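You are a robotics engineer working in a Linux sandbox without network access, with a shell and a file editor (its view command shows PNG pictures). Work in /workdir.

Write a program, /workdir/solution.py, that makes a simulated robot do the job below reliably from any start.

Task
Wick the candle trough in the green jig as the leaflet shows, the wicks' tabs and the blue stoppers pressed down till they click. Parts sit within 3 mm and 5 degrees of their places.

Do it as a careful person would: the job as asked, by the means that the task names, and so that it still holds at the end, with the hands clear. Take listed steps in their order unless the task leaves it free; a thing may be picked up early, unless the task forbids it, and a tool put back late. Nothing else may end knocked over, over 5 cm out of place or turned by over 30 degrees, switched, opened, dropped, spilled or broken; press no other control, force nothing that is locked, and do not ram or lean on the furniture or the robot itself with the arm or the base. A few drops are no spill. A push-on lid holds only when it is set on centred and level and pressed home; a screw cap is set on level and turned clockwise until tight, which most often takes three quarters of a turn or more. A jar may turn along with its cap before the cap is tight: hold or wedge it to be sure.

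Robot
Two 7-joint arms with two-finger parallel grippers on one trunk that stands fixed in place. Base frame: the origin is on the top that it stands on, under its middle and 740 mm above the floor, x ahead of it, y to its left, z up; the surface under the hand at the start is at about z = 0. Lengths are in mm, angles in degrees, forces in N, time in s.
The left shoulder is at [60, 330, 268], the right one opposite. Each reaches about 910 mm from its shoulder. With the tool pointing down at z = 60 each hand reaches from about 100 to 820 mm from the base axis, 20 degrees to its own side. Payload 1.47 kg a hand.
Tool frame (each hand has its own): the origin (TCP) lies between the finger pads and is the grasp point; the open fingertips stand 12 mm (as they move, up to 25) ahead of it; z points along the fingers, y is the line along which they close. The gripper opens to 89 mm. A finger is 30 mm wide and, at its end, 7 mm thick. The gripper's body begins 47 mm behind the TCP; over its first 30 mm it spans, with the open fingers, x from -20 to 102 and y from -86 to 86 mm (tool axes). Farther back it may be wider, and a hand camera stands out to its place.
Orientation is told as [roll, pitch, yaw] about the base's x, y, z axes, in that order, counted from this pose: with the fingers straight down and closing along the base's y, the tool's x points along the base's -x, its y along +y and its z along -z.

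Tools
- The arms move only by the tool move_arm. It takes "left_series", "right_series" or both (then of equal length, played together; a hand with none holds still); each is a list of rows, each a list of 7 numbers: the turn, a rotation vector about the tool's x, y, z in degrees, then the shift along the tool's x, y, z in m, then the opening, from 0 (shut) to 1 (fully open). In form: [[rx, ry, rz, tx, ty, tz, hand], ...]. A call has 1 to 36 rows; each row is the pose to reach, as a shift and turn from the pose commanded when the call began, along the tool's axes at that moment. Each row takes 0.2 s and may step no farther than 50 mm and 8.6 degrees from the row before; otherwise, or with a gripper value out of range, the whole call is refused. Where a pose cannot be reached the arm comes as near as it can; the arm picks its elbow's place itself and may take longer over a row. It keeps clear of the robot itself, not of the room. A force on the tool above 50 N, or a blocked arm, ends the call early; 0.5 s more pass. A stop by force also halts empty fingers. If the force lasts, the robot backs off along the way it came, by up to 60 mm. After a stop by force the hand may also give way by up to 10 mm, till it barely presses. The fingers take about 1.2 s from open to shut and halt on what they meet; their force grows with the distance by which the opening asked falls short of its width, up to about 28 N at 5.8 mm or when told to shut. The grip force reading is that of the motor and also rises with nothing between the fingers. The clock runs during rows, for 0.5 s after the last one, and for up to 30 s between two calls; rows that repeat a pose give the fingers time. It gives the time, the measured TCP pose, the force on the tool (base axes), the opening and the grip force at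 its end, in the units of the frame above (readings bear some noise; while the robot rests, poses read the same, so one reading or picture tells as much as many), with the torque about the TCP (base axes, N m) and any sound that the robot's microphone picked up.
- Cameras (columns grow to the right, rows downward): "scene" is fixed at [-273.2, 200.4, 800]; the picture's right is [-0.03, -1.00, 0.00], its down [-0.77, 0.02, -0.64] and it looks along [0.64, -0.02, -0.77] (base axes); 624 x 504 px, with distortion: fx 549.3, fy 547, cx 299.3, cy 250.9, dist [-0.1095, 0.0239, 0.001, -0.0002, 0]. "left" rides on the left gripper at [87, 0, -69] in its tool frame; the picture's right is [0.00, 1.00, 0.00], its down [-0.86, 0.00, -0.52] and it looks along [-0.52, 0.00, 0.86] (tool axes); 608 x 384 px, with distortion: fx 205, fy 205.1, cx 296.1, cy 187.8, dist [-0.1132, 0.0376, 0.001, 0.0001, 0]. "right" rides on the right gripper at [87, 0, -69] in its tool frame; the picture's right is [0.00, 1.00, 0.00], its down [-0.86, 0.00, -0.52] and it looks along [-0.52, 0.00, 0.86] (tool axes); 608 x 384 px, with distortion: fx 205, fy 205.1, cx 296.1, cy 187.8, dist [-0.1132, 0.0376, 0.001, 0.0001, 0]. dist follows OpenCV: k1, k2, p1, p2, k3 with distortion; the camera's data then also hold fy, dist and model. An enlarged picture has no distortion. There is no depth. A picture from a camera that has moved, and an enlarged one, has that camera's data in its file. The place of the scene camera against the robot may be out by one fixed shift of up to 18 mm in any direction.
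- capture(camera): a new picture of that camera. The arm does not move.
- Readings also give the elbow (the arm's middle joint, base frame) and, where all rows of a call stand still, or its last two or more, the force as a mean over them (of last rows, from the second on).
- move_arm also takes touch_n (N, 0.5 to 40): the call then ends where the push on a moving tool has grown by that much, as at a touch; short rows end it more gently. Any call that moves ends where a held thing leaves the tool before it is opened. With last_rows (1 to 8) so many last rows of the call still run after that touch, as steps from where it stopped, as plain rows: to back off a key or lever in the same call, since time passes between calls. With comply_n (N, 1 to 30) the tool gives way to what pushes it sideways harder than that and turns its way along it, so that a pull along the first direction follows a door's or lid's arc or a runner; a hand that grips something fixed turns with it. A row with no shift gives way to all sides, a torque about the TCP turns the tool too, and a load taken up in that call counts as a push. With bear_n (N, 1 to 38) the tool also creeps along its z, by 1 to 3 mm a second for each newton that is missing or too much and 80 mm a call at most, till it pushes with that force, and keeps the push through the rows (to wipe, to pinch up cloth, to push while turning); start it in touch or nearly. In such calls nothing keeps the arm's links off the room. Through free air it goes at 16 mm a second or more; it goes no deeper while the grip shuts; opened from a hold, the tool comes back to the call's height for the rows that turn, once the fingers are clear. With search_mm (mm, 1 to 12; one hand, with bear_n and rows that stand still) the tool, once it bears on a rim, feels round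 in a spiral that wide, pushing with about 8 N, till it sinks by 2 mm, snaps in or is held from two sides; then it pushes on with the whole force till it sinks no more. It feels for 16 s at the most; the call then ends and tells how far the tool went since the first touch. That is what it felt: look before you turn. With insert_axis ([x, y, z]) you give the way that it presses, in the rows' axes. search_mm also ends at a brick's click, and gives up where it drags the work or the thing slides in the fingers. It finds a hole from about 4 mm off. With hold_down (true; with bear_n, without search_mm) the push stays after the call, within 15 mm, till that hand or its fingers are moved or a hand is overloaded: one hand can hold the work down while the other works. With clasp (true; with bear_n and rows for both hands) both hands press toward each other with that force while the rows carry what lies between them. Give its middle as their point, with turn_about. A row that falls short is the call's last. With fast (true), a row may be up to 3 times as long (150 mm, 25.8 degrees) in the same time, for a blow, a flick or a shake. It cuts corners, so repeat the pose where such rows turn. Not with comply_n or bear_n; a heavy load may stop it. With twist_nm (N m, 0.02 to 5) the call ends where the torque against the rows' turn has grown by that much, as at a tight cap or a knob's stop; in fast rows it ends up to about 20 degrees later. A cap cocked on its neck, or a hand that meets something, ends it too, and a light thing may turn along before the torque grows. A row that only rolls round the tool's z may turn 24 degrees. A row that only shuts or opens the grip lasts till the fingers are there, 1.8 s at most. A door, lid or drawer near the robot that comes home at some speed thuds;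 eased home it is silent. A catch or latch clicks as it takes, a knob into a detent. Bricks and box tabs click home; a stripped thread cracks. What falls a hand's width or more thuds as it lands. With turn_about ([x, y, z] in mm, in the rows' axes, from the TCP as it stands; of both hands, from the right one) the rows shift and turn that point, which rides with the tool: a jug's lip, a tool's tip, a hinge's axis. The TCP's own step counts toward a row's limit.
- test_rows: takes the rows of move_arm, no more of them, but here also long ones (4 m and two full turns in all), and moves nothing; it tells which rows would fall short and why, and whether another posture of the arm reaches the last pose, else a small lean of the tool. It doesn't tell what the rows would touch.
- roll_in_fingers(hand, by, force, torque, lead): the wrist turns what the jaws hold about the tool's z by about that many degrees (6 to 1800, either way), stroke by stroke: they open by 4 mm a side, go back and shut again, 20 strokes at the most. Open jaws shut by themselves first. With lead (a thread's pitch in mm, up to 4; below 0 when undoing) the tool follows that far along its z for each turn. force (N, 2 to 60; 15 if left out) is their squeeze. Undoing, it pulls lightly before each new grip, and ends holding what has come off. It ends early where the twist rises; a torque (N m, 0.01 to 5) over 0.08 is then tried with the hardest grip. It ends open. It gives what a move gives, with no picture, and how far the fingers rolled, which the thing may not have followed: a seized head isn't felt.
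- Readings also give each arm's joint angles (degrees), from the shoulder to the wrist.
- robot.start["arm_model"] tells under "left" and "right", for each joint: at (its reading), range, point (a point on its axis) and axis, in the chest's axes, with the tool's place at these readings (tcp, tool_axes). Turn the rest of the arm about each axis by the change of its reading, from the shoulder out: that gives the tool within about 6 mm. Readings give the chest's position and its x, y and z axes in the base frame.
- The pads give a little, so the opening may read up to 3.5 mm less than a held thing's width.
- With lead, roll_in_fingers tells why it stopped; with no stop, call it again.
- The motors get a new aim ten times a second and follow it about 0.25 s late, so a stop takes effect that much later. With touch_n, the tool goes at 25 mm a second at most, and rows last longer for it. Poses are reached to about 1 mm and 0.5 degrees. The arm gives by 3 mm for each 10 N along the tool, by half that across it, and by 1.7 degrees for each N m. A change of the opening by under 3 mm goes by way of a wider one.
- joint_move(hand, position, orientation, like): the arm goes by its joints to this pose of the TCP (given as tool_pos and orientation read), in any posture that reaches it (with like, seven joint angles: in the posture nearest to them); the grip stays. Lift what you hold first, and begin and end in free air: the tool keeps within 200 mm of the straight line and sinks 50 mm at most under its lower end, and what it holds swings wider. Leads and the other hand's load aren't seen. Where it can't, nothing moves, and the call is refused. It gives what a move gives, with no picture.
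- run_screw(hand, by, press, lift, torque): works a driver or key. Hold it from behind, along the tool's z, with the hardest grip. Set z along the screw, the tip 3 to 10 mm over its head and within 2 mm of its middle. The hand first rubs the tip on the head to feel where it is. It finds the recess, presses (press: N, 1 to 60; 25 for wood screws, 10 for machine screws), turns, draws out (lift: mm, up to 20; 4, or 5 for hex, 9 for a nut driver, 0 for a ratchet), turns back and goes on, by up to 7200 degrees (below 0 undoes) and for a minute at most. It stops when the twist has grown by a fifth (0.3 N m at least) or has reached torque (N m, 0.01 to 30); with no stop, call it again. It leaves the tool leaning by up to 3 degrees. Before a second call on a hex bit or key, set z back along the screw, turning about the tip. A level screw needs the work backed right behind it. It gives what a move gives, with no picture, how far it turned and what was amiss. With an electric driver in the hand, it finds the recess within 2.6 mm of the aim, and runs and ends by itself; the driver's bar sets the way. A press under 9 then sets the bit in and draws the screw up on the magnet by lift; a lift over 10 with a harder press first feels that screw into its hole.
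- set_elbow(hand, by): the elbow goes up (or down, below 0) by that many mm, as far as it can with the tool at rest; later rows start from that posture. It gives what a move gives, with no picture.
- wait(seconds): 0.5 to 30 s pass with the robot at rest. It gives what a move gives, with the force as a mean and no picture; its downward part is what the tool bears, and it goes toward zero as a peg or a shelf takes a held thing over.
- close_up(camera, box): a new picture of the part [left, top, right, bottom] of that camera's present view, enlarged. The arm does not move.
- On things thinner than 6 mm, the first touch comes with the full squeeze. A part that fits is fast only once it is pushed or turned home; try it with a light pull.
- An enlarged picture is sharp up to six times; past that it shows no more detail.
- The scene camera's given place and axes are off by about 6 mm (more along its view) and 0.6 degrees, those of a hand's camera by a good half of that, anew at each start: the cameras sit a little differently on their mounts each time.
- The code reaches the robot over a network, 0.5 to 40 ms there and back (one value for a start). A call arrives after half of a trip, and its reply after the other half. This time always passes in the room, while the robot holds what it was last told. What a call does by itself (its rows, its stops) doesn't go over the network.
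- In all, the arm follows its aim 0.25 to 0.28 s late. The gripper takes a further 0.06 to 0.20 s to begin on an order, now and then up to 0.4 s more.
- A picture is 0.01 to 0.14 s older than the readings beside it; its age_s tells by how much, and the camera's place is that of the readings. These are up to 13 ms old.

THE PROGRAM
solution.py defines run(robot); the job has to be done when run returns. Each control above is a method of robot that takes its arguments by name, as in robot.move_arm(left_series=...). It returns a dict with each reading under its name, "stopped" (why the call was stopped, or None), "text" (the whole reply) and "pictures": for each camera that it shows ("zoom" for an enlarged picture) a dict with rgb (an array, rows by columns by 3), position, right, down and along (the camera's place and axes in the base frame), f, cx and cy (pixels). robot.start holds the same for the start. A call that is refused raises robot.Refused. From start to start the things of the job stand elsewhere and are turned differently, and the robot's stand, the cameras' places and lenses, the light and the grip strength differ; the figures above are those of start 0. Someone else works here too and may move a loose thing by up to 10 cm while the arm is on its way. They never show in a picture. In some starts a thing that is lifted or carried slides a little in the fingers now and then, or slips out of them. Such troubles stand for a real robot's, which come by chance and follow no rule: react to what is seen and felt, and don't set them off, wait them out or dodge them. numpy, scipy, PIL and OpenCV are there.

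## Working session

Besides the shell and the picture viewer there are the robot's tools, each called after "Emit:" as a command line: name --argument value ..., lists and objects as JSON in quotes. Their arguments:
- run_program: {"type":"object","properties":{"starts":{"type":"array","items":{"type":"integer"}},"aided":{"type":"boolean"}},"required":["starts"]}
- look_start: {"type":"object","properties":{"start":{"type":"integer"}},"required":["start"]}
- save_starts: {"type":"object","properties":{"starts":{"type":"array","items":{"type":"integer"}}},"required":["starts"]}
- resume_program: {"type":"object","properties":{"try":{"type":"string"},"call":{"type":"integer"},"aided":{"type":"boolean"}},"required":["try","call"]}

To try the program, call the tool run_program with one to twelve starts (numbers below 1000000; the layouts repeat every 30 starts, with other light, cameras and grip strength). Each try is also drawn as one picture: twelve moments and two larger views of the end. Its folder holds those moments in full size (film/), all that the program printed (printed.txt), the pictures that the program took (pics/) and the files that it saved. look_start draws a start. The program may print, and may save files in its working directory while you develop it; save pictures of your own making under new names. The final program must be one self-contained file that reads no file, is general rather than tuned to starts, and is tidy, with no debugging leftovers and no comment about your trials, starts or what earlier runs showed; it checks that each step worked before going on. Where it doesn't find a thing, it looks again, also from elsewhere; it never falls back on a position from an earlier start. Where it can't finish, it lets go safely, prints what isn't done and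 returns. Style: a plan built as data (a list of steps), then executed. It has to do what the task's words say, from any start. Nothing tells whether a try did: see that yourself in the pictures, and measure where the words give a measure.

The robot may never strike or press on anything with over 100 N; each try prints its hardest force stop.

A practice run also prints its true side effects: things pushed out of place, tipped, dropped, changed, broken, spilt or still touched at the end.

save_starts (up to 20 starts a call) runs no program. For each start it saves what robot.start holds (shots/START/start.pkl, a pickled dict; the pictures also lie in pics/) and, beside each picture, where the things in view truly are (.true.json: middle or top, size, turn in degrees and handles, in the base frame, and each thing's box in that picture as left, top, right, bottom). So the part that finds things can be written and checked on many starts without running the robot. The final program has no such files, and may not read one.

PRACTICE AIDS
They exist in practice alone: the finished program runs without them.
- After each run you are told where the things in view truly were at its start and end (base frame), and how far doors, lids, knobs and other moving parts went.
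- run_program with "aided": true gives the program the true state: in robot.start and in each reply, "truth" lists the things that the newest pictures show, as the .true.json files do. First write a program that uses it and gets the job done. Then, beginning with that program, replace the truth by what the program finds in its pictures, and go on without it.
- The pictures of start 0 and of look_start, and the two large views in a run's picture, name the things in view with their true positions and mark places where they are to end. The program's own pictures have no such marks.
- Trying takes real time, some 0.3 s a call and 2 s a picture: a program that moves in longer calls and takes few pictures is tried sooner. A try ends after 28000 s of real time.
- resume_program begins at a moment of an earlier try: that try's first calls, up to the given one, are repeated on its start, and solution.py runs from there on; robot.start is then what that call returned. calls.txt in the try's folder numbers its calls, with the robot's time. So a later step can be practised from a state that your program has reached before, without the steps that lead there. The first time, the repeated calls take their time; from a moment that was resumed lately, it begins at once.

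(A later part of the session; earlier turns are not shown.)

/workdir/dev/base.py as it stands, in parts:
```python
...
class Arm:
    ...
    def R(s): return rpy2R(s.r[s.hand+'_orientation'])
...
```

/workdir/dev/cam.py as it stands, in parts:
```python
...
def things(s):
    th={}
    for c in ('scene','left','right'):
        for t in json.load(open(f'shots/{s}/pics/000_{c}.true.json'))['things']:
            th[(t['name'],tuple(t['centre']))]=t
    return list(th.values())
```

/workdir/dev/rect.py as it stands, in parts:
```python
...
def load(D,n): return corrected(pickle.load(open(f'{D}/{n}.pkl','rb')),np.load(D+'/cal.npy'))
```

View /workdir/start0/pics/000_scene.png

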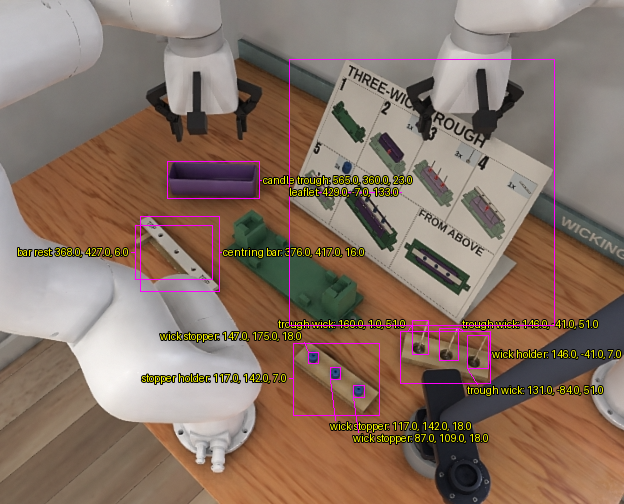

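```bash
cd /workdir && cat dev/top.py dev/cam.py mont.py; ls shots/1 shots/1/pics v pics; cat shots/1/pics/*scene*.true.json | head -c 2500
```

```text
import sys; sys.path.insert(0,'dev')
from cam import *
ims=[]
S=[s for s in range(20) if s!=10]
for s in S:
    d=pickle.load(open(f'shots/{s}/start.pkl','rb'))
    res=2.5
    xs=np.arange(850,-250,-res); ys=np.arange(700,-600,-res)
    X,Y=np.meshgrid(xs,ys,indexing='ij')
    pic=d['pictures']['scene']
    uv,z=project(pic,np.stack([X,Y,0*X+8],-1))
    im=cv2.remap(pic['rgb'],uv[...,0].astype('f4'),uv[...,1].astype('f4'),cv2.INTER_LINEAR)
    im[z<0]=0
    px=lambda x,y:(int((700-y)/res),int((850-x)/res))
    for t in things(s):
        c=np.array(t['centre'][:2]); a=np.radians(t['yaw']); u=np.array([np.cos(a),np.sin(a)]); v=np.array([-u[1],u[0]])
        pts=[px(*(c+u*t['size'][0]/2*i+v*t['size'][1]/2*j)) for i,j in((1,1),(1,-1),(-1,-1),(-1,1))]
        cv2.polylines(im,[np.array(pts)],True,(255,255,0),1)
    for p,r in (((0,0),45),((60,330),63),((60,-330),63)): cv2.circle(im,px(*p),int(r/res),(0,255,255),1)
    for h in('left','right'): cv2.circle(im,px(*d[h+'_tool_pos'][:2]),4,(255,0,0),-1)
    cv2.putText(im,str(s),(5,25),0,1,(255,255,255),2)
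    ims.append(im)
    print(s,[ [int(v) for v in t['centre'][:2]] for t in things(s) if t['name']=='trough wick'],[ [int(v) for v in t['centre'][:2]] for t in things(s) if t['name']=='wick stopper'], 'f',d['pictures']['left']['f'],d['pictures']['right']['f'],d['pictures']['left']['rgb'].shape, d['pictures']['left']['cx'],d['pictures']['left']['cy'])
ims.append(ims[0]*0)
M=np.vstack([np.hstack(ims[i*5:i*5+5]) for i in range(4)])
cv2.imwrite('v/a.png',cv2.resize(M,None,fx=0.77,fy=0.77,interpolation=cv2.INTER_AREA)[:,:,::-1])
import numpy as np, cv2, pickle, json
def project(pic, P):
    P=np.asarray(P,float); d=P-np.asarray(pic['position'])
    z=d@np.asarray(pic['along']); x=d@np.asarray(pic['right'])/z; y=d@np.asarray(pic['down'])/z
    if 'dist' in pic:
        k1,k2,p1,p2,k3=pic['dist']; r2=x*x+y*y; s=1+r2*(k1+r2*(k2+r2*k3))
        x,y=x*s+2*p1*x*y+p2*(r2+2*x*x), y*s+p1*(r2+2*y*y)+2*p2*x*y
    return np.stack([pic['f']*x+pic['cx']-.5, pic.get('fy',pic['f'])*y+pic['cy']-.5],-1), z
def things(s):
    th={}
    for c in ('scene','left','right'):
        for t in json.load(open(f'shots/{s}/pics/000_{c}.true.json'))['things']:
            th[(t['name'],tuple(t['centre']))]=t
    return list(th.values())
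import sys
from PIL import Image
def mont(files, out, cols=2, scale=1.0):
    ims=[Image.open(f).convert('RGB') for f in files]
    ims=[i.resize((int(i.width*scale),int(i.height*scale)),Image.LANCZOS) for i in ims]
    w=max(i.width for i in ims); h=max(i.height for i in ims)
    rows=(len(ims)+cols-1)//cols
    M=Image.new('RGB',(w*cols,h*rows))
    for k,i in enumerate(ims): M.paste(i,((k%cols)*w,(k//cols)*h))
    M.save(out)
if __name__=='__main__':
    mont(sys.argv[4:], sys.argv[1], int(sys.argv[2]), float(sys.argv[3]))
pics:

shots/1:
pics
start.pkl

shots/1/pics:
000_left.json
000_left.png
000_left.true.json
000_right.json
000_right.png
000_right.true.json
000_scene.json
000_scene.png
000_scene.true.json

v:
a.png
b.png
{"time_s": 0.0, "things": [{"name": "candle trough", "centre": [169.0, 25.0, 23.0], "size": [180.0, 56.0, 46.0], "yaw": -29.0, "tilt": 0, "foot_top_z": [0.0, 46.0], "box": [238, 210, 320, 272]}, {"name": "centring bar", "centre": [-12.0, -117.0, 16.0], "size": [230.0, 22.0, 8.0], "yaw": -49.0, "tilt": 0, "foot_top_z": [12.0, 20.0], "box": [134, 229, 163, 293]}, {"name": "trough wick", "centre": [542.0, -268.0, 51.0], "size": [19.0, 19.0, 90.0], "yaw": -65.0, "tilt": 0, "foot_top_z": [6.0, 97.0], "box": [447, 336, 465, 397]}, {"name": "wick stopper", "centre": [232.0, -387.0, 18.0], "size": [15.0, 15.0, 18.0], "yaw": -7.0, "tilt": 0, "foot_top_z": [9.0, 27.0], "box": [177, 374, 190, 390]}, {"name": "trough wick", "centre": [561.0, -309.0, 51.0], "size": [19.0, 19.0, 90.0], "yaw": -65.0, "tilt": 0, "foot_top_z": [6.0, 97.0], "box": [456, 358, 476, 423]}, {"name": "wick stopper", "centre": [276.0, -394.0, 18.0], "size": [15.0, 15.0, 18.0], "yaw": -7.0, "tilt": 0, "foot_top_z": [9.0, 27.0], "box": [206, 387, 219, 403]}, {"name": "trough wick", "centre":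 [580.0, -350.0, 51.0], "size": [19.0, 19.0, 90.0], "yaw": -65.0, "tilt": 0, "foot_top_z": [6.0, 97.0], "box": [467, 384, 488, 451]}, {"name": "wick stopper", "centre": [321.0, -401.0, 18.0], "size": [15.0, 15.0, 18.0], "yaw": -7.0, "tilt": 0, "foot_top_z": [9.0, 27.0], "box": [236, 400, 249, 416]}, {"name": "leaflet", "centre": [548.0, 20.0, 133.0], "size": [420.0, 193.0, 265.0], "yaw": -48.0, "tilt": 0, "foot_top_z": [0.0, 265.0], "box": [379, 98, 632, 383]}, {"name": "wick holder", "centre": [561.0, -309.0, 7.0], "size": [140.0, 48.0, 14.0], "yaw": -65.0, "tilt": 0, "foot_top_z": [0.0, 14.0], "box": [429, 378, 505, 471]}, {"name": "stopper holder", "centre": [276.0, -394.0, 7.0], "size": [140.0, 40.0, 14.0], "yaw": -9.0, "tilt": 0, "foot_top_z": [0.0, 14.0], "box": [158, 371, 271, 439]}]}
```

```bash
cd /workdir && python mont.py v/a.png 3 1 $(for s in 1 2 3 4 5 6 7 8 9; do ls shots/$s/pics/*scene.png; done) && python mont.py v/b.png 3 1 $(for s in 11 12 13 14 15 16 17 18 19; do ls shots/$s/pics/*scene.png; done)
```

```text
(no output)
```

View /workdir/v/a.png

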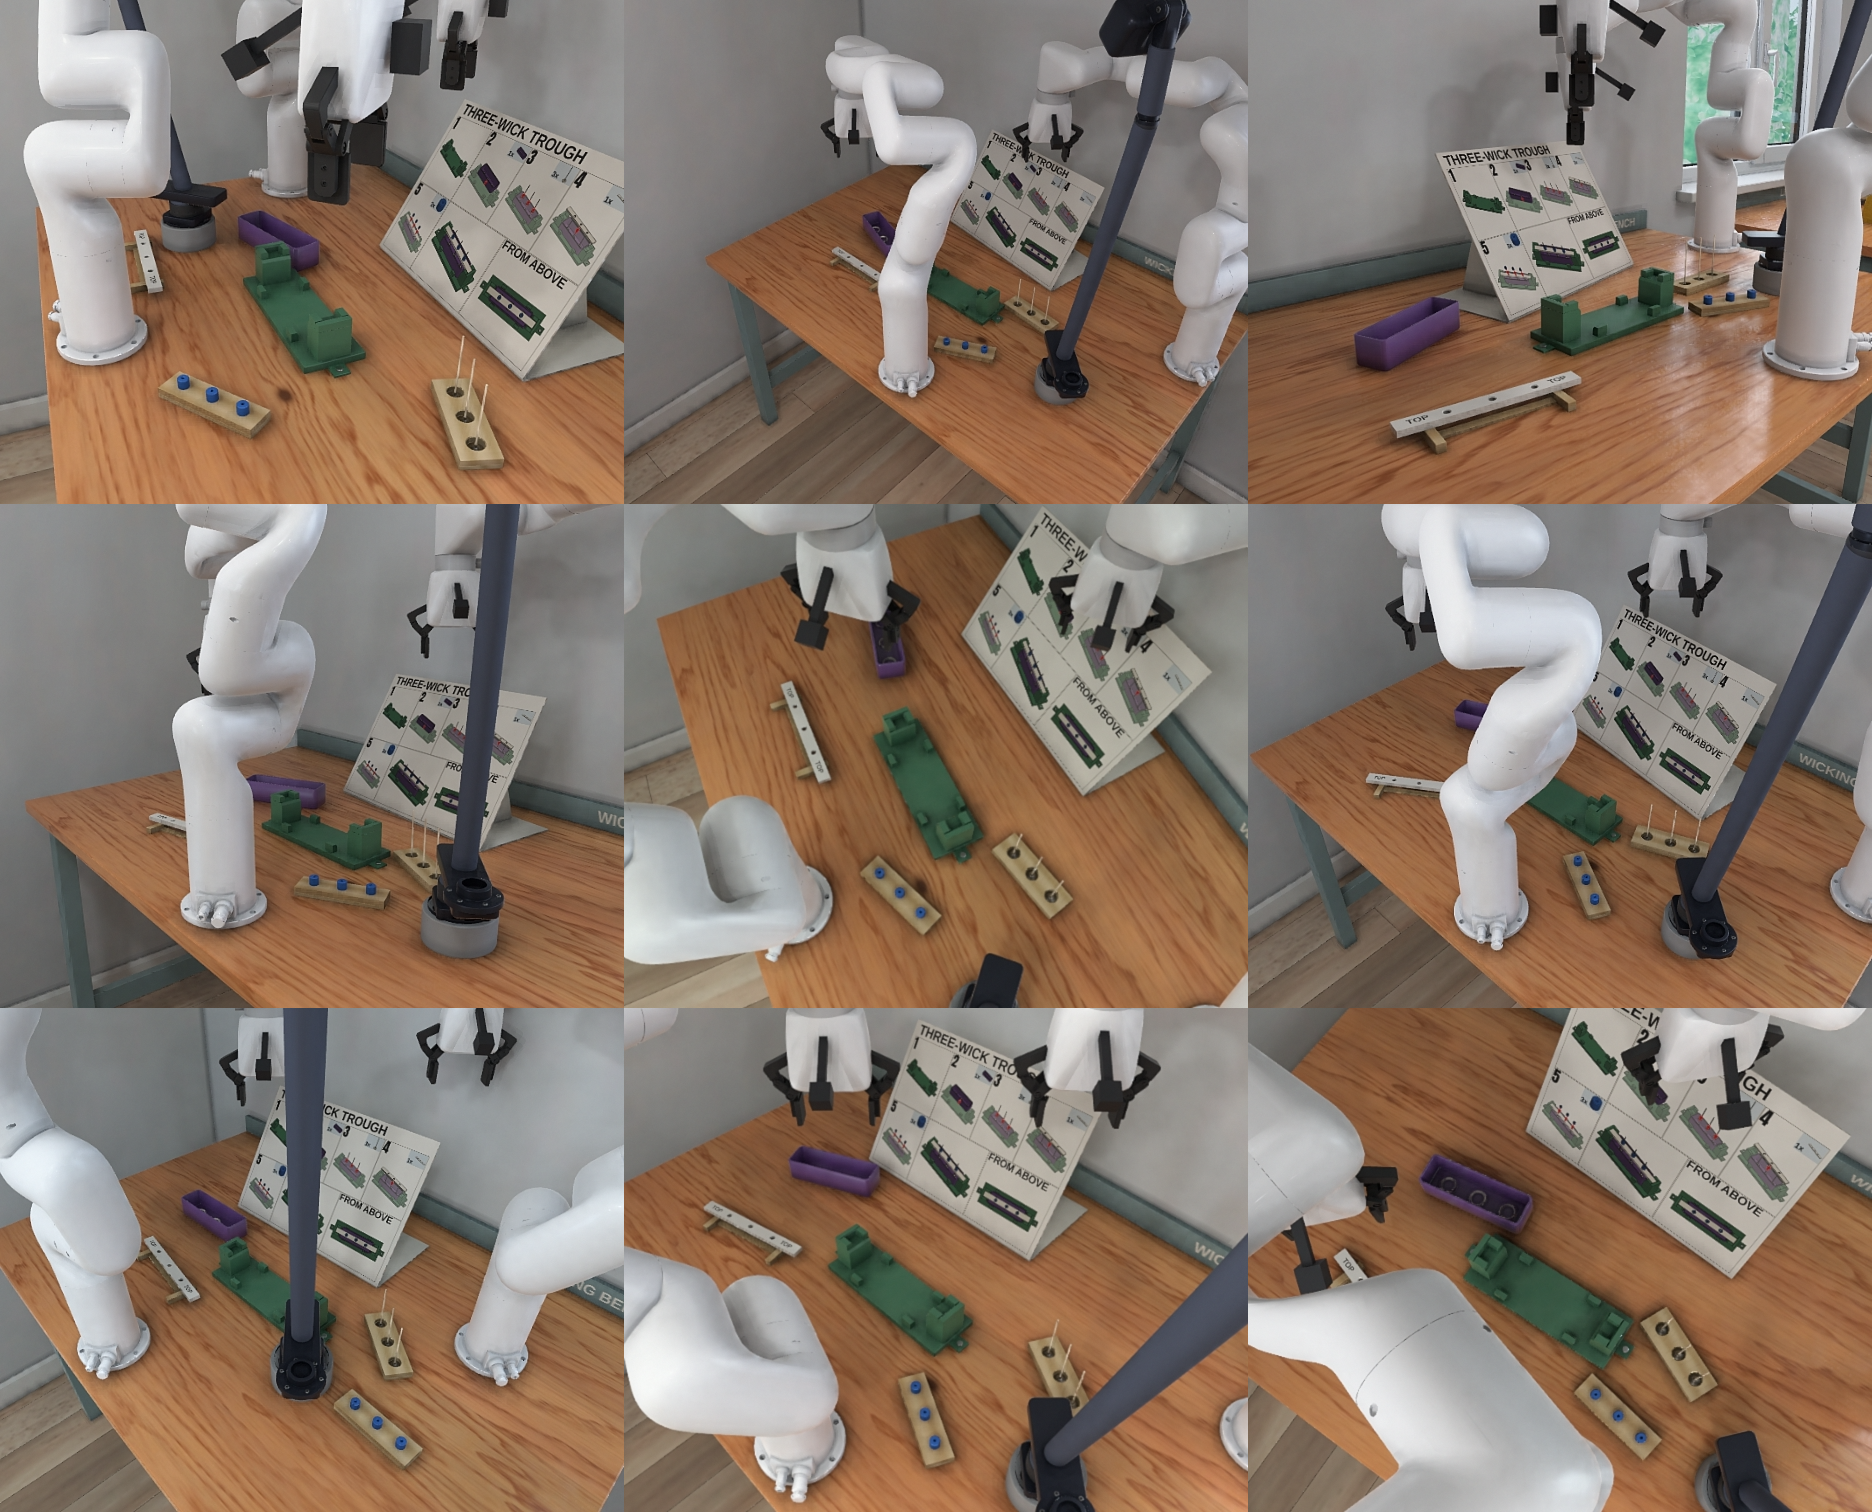

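View /workdir/v/b.png

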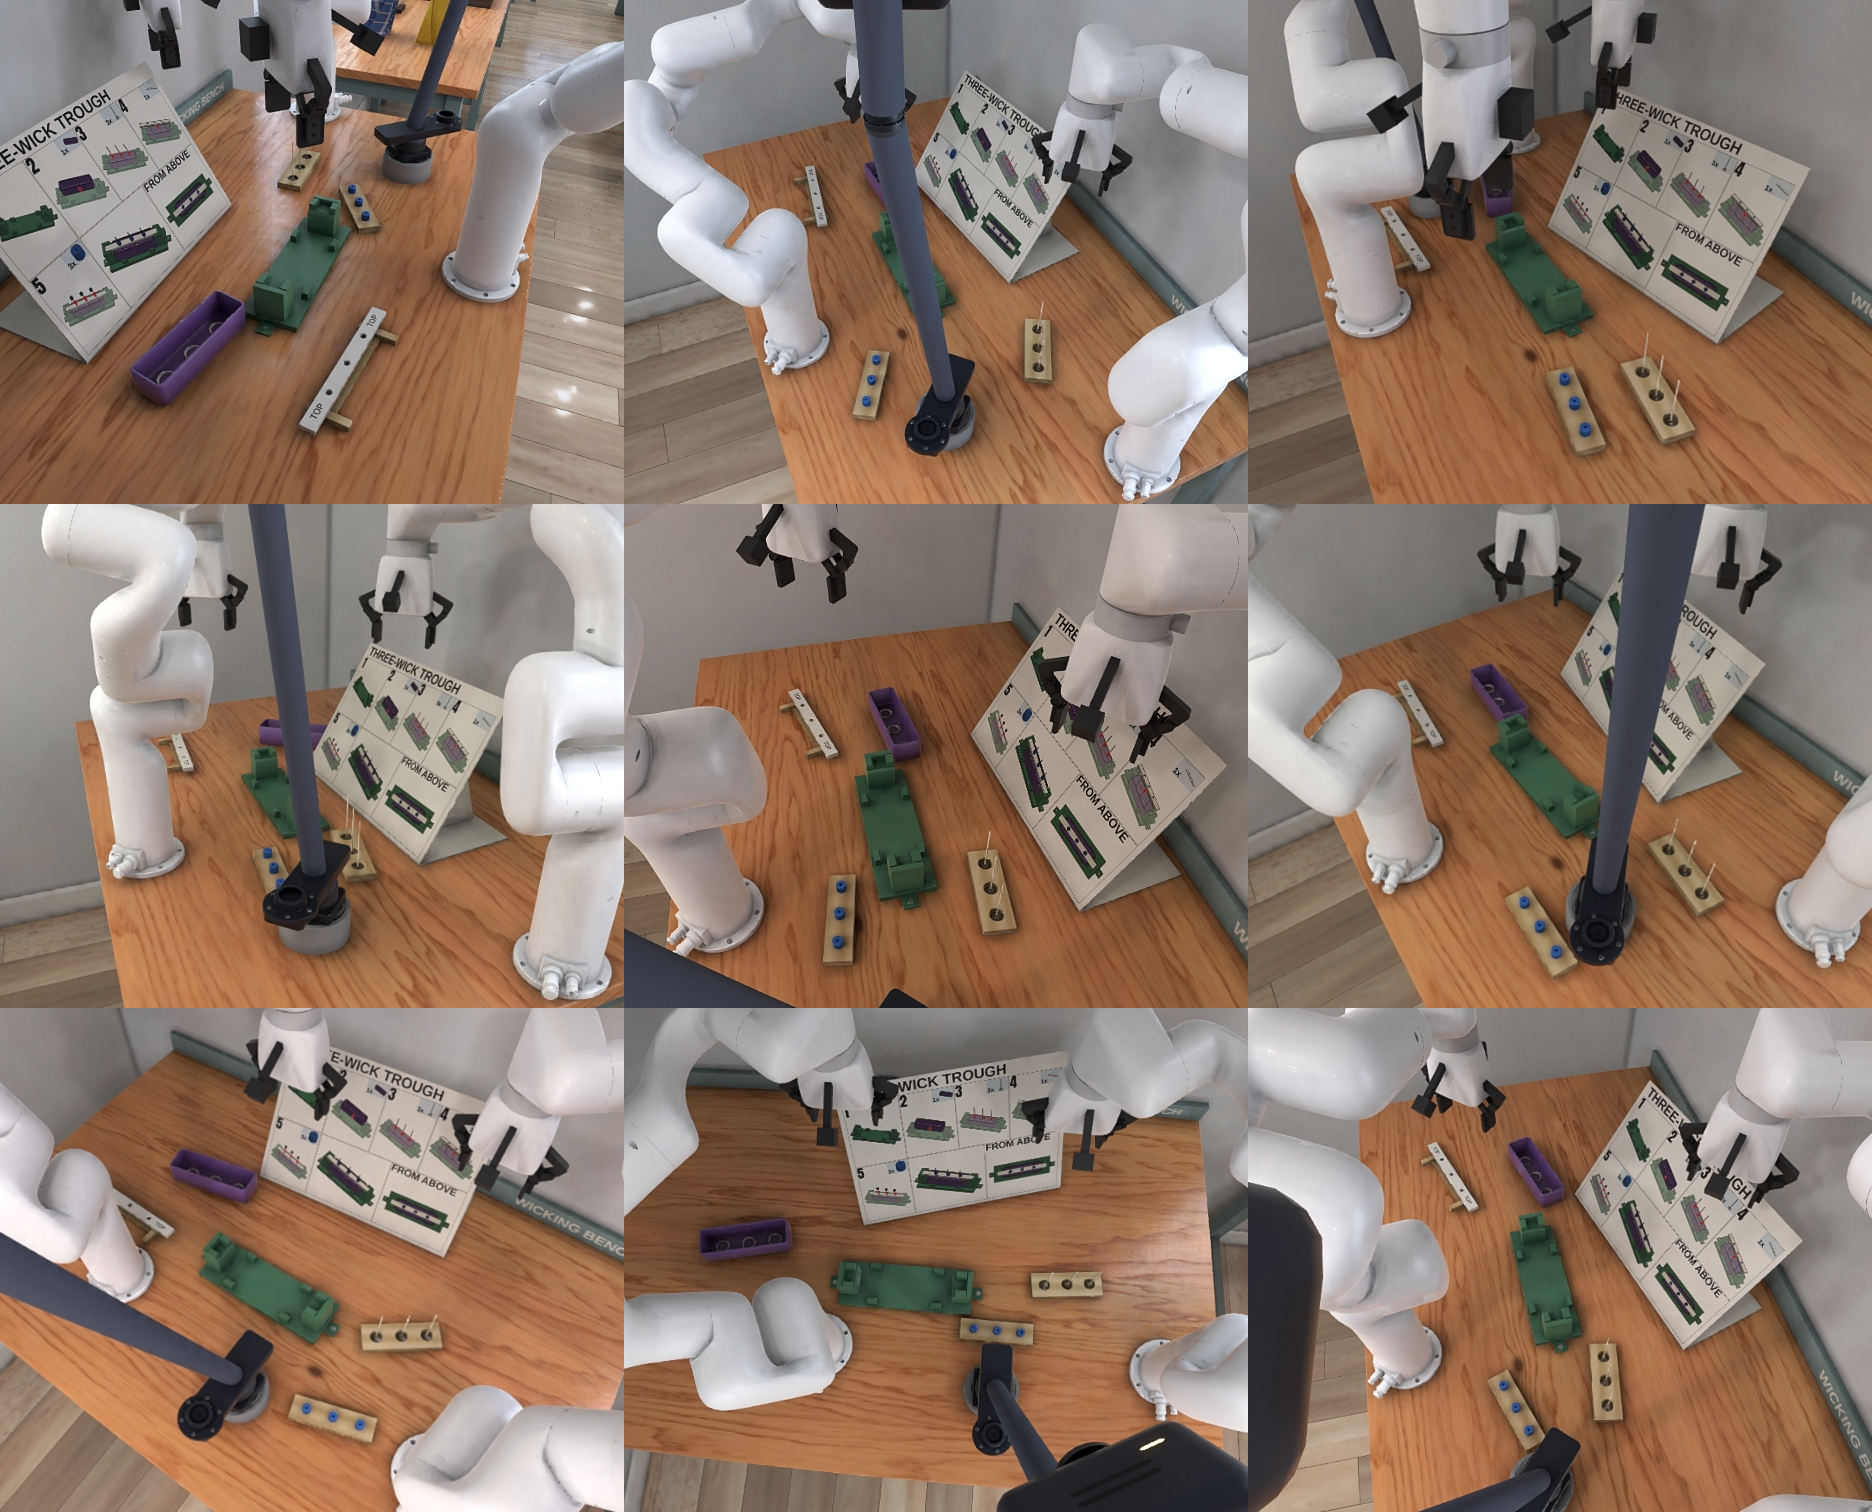

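```bash
cd /workdir && python dev/top.py | cut -c1-150; python - <<'E'
import sys; sys.path.insert(0,'dev')
from cam import *
for s in [s for s in range(20) if s!=10]:
    T=things(s); d=pickle.load(open(f'shots/{s}/start.pkl','rb'))
    print(s,[(t['name'][:9],int(t['centre'][0]),int(t['centre'][1]),int(t['yaw'])) for t in T if t['name'] in('candle trough','centring bar','leaflet','wick holder','stopper holder')], d['left_tool_pos'], d['right_tool_pos'])
E
```

```text
0 [[160, 1], [146, -41], [131, -84]] [[147, 175], [117, 142], [87, 109]] f 205.0 205.0 (384, 608, 3) 296.1 187.8
1 [[542, -268], [561, -309], [580, -350]] [[232, -387], [276, -394], [321, -401]] f 205.0 205.0 (384, 608, 3) 296.1 187.8
2 [[268, 47], [234, 19], [199, -10]] [[134, 235], [119, 193], [105, 150]] f 205.0 205.0 (384, 608, 3) 296.1 187.8
3 [[184, 15], [152, -17], [120, -48]] [[163, 131], [121, 113], [80, 96]] f 205.0 205.0 (384, 608, 3) 296.1 187.8
4 [[246, 45], [204, 29], [162, 13]] [[123, 202], [111, 159], [99, 116]] f 205.0 205.0 (384, 608, 3) 296.1 187.8
5 [[255, 25], [231, -12], [206, -50]] [[148, 216], [130, 175], [112, 134]] f 205.0 205.0 (384, 608, 3) 296.1 187.8
6 [[214, 41], [195, -1], [177, -42]] [[151, 177], [107, 166], [64, 155]] f 205.0 205.0 (384, 608, 3) 296.1 187.8
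7 [[111, -140], [66, -148], [22, -155]] [[-65, -82], [-99, -113], [-132, -143]] f 205.0 205.0 (384, 608, 3) 296.1 187.8
8 [[205, -33], [162, -45], [118, -56]] [[139, 170], [96, 157], [53, 144]] f 205.0 205.0 (384, 608, 3) 296.1 187.8
9 [[246, 41], [203, 26], [161, 11]] [[169, 163], [132, 138], [94, 113]] f 205.0 205.0 (384, 608, 3) 296.1 187.8
11 [[237, -48], [207, -81], [177, -115]] [[169, 131], [160, 87], [151, 43]] f 205.0 205.0 (384, 608, 3) 296.1 187.8
12 [[255, -95], [212, -107], [168, -120]] [[68, 162], [25, 151], [-19, 140]] f 205.0 205.0 (384, 608, 3) 296.1 187.8
13 [[518, -329], [544, -365], [571, -401]] [[415, -383], [440, -420], [466, -457]] f 205.0 205.0 (384, 608, 3) 296.1 187.8
14 [[237, 38], [199, 14], [161, -10]] [[127, 136], [92, 107], [57, 79]] f 205.0 205.0 (384, 608, 3) 296.1 187.8
15 [[341, 36], [306, 9], [270, -19]] [[186, 199], [148, 173], [111, 148]] f 205.0 205.0 (384, 608, 3) 296.1 187.8
16 [[136, -97], [100, -124], [64, -151]] [[-5, 112], [-38, 82], [-72, 52]] f 205.0 205.0 (384, 608, 3) 296.1 187.8
17 [[214, -141], [240, -178], [266, -214]] [[37, -110], [49, -153], [62, -197]] f 205.0 205.0 (384, 608, 3) 296.1 187.8
18 [[214, -97], [219, -141], [223, -186]] [[114, 38], [114, -7], [113, -52]] f 205.0 205.0 (384, 608, 3) 296.1 187.8
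19 [[249, 24], [211, -1], [173, -26]] [[105, 145], [84, 105], [63, 65]] f 205.0 205.0 (384, 608, 3) 296.1 187.8
0 [('candle tr', 565, 360, -95), ('centring ', 376, 417, -140), ('leaflet', 429, -7, -138), ('wick hold', 146, -41, -109), ('stopper h', 117, 142, -132)] [421.3, 328.2, 264.5] [388.1, -52.5, 282.5]
1 [('candle tr', 169, 25, -29), ('centring ', -12, -117, -49), ('leaflet', 548, 20, -48), ('wick hold', 561, -309, -65), ('stopper h', 276, -394, -9)] [462.9, 4.6, 343.2] [448.4, -431.5, 338.2]
2 [('candle tr', 576, 392, -155), ('centring ', 434, 446, -136), ('leaflet', 554, -8, -145), ('wick hold', 234, 19, -141)] [482.2, 438.9, 341.8] [462.3, -24.7, 330.8]
3 [('candle tr', 620, 303, -112), ('centring ', 472, 490, -144), ('leaflet', 459, -23, -122), ('wick hold', 152, -17, -136), ('stopper h', 121, 113, -157)] [375.7, 270.1, 351.4] [390.4, -32.4, 282.5]
4 [('candle tr', 556, 303, -110), ('centring ', 336, 450, -121), ('leaflet', 520, -28, -143), ('wick hold', 204, 29, -159)] [426.5, 383.3, 266.4] [461.5, -35.3, 340.0]
5 [('candle tr', 606, 388, -150), ('centring ', 354, 448, -136), ('leaflet', 610, 29, -132), ('wick hold', 231, -12, -124), ('stopper h', 130, 175, -114)] [348.4, 304.4, 345.8] [525.7, 6.4, 266.0]
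6 [('candle tr', 590, 341, -115), ('centring ', 378, 487, -103), ('leaflet', 488, -34, -146), ('wick hold', 195, -1, -114)] [408.8, 417.2, 331.6] [462.4, -11.8, 361.5]
7 [('candle tr', 431, 208, -134), ('centring ', 256, 272, -144), ('leaflet', 429, -57, -133)] [385.5, 68.2, 321.0] [373.3, -273.7, 373.8]
8 [('candle tr', 633, 340, -111), ('centring ', 475, 478, -123), ('wick hold', 162, -45, -165), ('leaflet', 621, 57, -134), ('stopper h', 96, 157, -163)] [370.4, 277.5, 332.0] [319.2, -28.5, 367.3]
9 [('candle tr', 518, 281, -128), ('centring ', 365, 459, -152), ('leaflet', 524, -28, -140), ('wick hold', 203, 26, -161)] [388.7, 421.6, 338.3] [462.6, 8.2, 349.8]
11 [('candle tr', 537, 310, -146), ('centring ', 353, 418, -142), ('leaflet', 593, 56, -137), ('wick hold', 207, -81, -131), ('stopper h', 160, 87, -102)] [371.6, 276.2, 318.3] [440.6, -141.5, 271.1]
12 [('candle tr', 539, 353, -132), ('centring ', 456, 510, -143), ('leaflet', 564, 102, -128), ('wick hold', 212, -107, -164)] [430.6, 316.4, 287.6] [379.4, -96.7, 289.9]
13 [('candle tr', 111, 80, -61), ('centring ', 10, -139, -41), ('leaflet', 489, -36, -32), ('stopper h', 440, -420, -55), ('wick hold', 544, -365, -53)] [388.1, -52.4, 326.3] [345.8, -459.2, 355.7]
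14 [('candle tr', 609, 293, -84), ('centring ', 443, 513, -139), ('leaflet', 427, -1, -131), ('wick hold', 199, 14, -148)] [350.2, 363.5, 342.0] [462.4, 17.0, 316.5]
15 [('candle tr', 539, 342, -128), ('centring ', 464, 491, -120), ('leaflet', 551, -20, -129), ('wick hold', 306, 9, -142), ('stopper h', 148, 173, -145)] [399.8, 377.2, 370.9] [386.4, -62.6, 299.0]
16 [('candle tr', 460, 275, -140), ('centring ', 389, 429, -140), ('leaflet', 469, -37, -146), ('wick hold', 100, -124, -143)] [421.6, 190.9, 289.8] [377.3, -104.8, 336.7]
17 [('candle tr', 339, 321, -79), ('centring ', 185, 419, -93), ('leaflet', 516, 49, -86), ('wick hold', 240, -178, -55)] [368.6, 132.0, 307.6] [421.6, -190.5, 284.3]
18 [('candle tr', 256, 507, -77), ('leaflet', 466, 100, -73), ('wick hold', 219, -141, -84), ('stopper h', 114, -7, -91)] [373.4, 273.7, 334.2] [383.9, -78.4, 298.4]
19 [('candle tr', 552, 368, -121), ('centring ', 447, 527, -117), ('leaflet', 532, 36, -121), ('wick hold', 211, -1, -147)] [418.1, 421.6, 270.1] [461.8, -29.5, 316.9]
```

View /workdir/v/a.png

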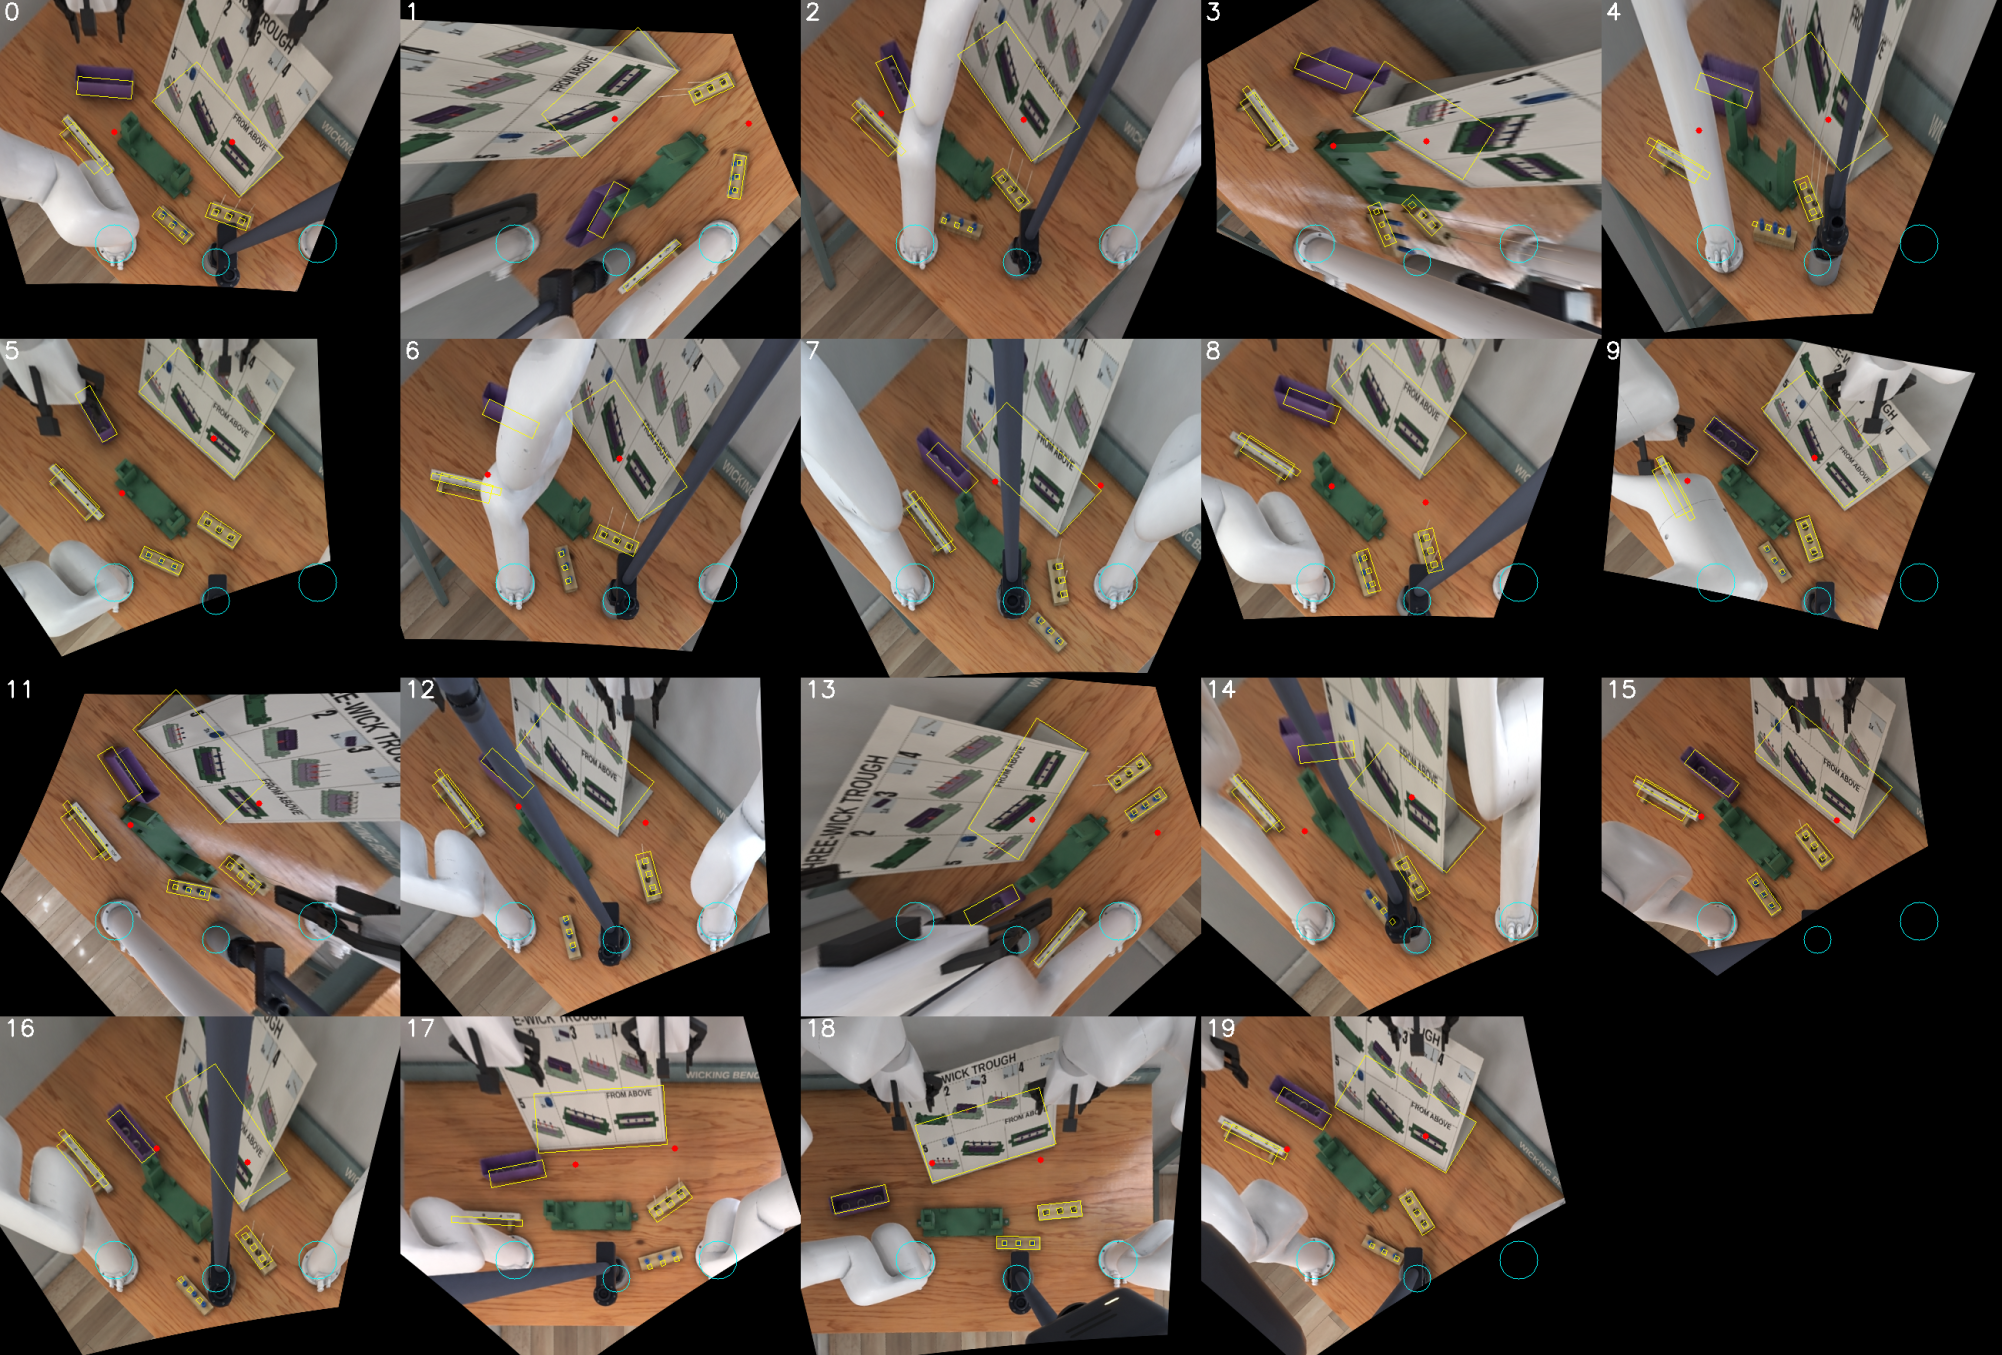

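```bash
cd /workdir && cat > dev/e7.py <<'E'
def run(robot):
    robot.start0 = robot.start
    out = {'start': robot.start, 'pics': []}
    A = {h: Arm(robot, h) for h in ('left','right')}
    def shoot(tag):
        for c in ('left','right','scene'):
            r = robot.capture(camera=c); p = dict(r['pictures'][c]); p['cam']=c; p['tag']=tag
            p['read'] = {k:v for k,v in r.items() if k not in ('pictures',)}
            out['pics'].append(p)
    up = [[0,0,0,0,0,-0.02*k,1] for k in range(1,4)]
    r = robot.move_arm(left_series=up, right_series=up)
    shoot('up')
    rows=[]
    for k in range(1,9):
        a=45*k/8; R=Rot.from_rotvec([0,a,0],degrees=True).as_matrix()
        t=R@np.array([0,0,246.])-np.array([0,0,246.])
        rows.append([0,a,0,*map(float,t/1000),1])
    r = robot.move_arm(left_series=rows, right_series=rows)
    print([r[h+k] for h in ('left','right') for k in ('_tool_pos','_orientation','_joint angles')], r['stopped'])
    shoot('pitch')
    pickle.dump(out, open('survey.pkl','wb'))
E
cat dev/base.py dev/e7.py > solution.py; python -c "
import pickle
for n in ('j0_f','j0_0'):
    p=pickle.load(open('runs/005_start5/%s.pkl'%n,'rb')); print({k:(v.shape if hasattr(v,'shape') else v) for k,v in p.items() if k!='tool'})
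d=pickle.load(open('shots/0/start.pkl','rb')); print(d['arm_model']['left']); print(d.keys())"
```

```text
{'position': (3,), 'right': (3,), 'down': (3,), 'along': (3,), 'f': 205.0, 'cx': 296.1, 'cy': 187.8, 'fy': 205.1, 'dist': (5,), 'model': 'radial', 'age_s': 0.035, 'rgb': (384, 608, 3)}
{'position': (3,), 'right': (3,), 'down': (3,), 'along': (3,), 'f': 374.3, 'cx': 304.2, 'cy': 346.5, 'age_s': 0.038, 'rgb': (384, 608, 3)}
{'at': [60.45, -36.67, -48.36, 131.37, -27.31, 76.58, -154.76], 'range': [[-175.0, 175.0], [-116.0, 118.0], [-175.0, 175.0], [-3.0, 181.0], [-175.0, 175.0], [-95.0, 178.0], [-175.0, 175.0]], 'point': [[60.0, 330.0, 0.0], [60.0, 330.0, 0.0], [-26.3, 482.2, 235.0], [21.6, 477.2, 255.9], [352.6, 360.6, 243.3], [352.6, 360.6, 243.3], [421.3, 328.1, 146.3]], 'axis': [[0.0, 0.0, -1.0], [0.8699, 0.4931, 0.0], [0.2945, -0.5196, -0.802], [0.2824, 0.8491, -0.4464], [-0.8798, 0.4147, 0.2322], [0.4264, 0.9046, -0.0001], [0.0002, 0.0, 1.0]], 'slides': [False, False, False, False, False, False, False], 'tcp': [421.3, 328.1, -3.5], 'tool_axes': [[-1.0, 0.0, 0.0002], [0.0, 1.0, 0.0], [-0.0002, 0.0, -1.0]]}
dict_keys(['stopped', 'text', 'time_s', 'left_tool_pos', 'left_orientation', 'left_force', 'left_moment', 'left_gripper_width', 'left_grip_force', 'left_joint angles', 'left_elbow', 'right_tool_pos', 'right_orientation', 'right_force', 'right_moment', 'right_gripper_width', 'right_grip_force', 'right_joint angles', 'right_elbow', 'chest position', 'chest axes', 'pictures', 'arm_model'])
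```

Emit:
run_program --starts '[0]' --aided true

```text
start 0: the program ran to its end; ended at 3 s after 8 calls; force stops 0; side effects: none; picture: runs/010_start0/film.png
truly, at the start (base frame, mm): candle trough middle [565.0, 360.0, 23.0], turned -95.0 degrees; centring bar middle [376.0, 417.0, 16.0], turned -140.0 degrees; trough wick middle [160.0, 1.0, 51.0], turned -109.0 degrees; wick stopper middle [147.0, 175.0, 18.0], turned -130.0 degrees; trough wick middle [146.0, -41.0, 51.0], turned -109.0 degrees; wick stopper middle [117.0, 142.0, 18.0], turned -130.0 degrees; trough wick middle [131.0, -84.0, 51.0], turned -109.0 degrees; wick stopper middle [87.0, 109.0, 18.0], turned -130.0 degrees; leaflet middle [429.0, -7.0, 133.0], turned -138.0 degrees; bar rest middle [368.0, 427.0, 6.0], turned -140.0 degrees; wick holder middle [146.0, -41.0, 7.0], turned -109.0 degrees; stopper holder middle [117.0, 142.0, 7.0], turned -132.0 degrees
truly, at the end (base frame, mm): candle trough middle [565.0, 360.0, 23.0], turned -95.0 degrees; centring bar middle [376.0, 417.0, 16.0], turned -140.0 degrees; trough wick middle [160.0, 1.0, 51.0], turned -109.0 degrees; wick stopper middle [147.0, 175.0, 18.0], turned -130.0 degrees; trough wick middle [146.0, -41.0, 51.0], turned -109.0 degrees; wick stopper middle [117.0, 142.0, 18.0], turned -130.0 degrees; trough wick middle [131.0, -84.0, 51.0], turned -109.0 degrees; wick stopper middle [87.0, 109.0, 18.0], turned -130.0 degrees; leaflet middle [429.0, -7.0, 133.0], turned -138.0 degrees; wick holder middle [146.0, -41.0, 7.0], turned -109.0 degrees; bar rest middle [368.0, 427.0, 6.0], turned -140.0 degrees
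[[249.3, 328.2, 397.3], [0.0, 44.6, 0.0], [60.6, -28.2, -45.9, 109.6, -2.6, 132.7, -155.1], [214.7, -52.4, 416.4], [-0.1, 44.7, 0.0], [36.5, -6.1, 1.0, 98.3, 30.4, 122.1, -134.2]] None
```

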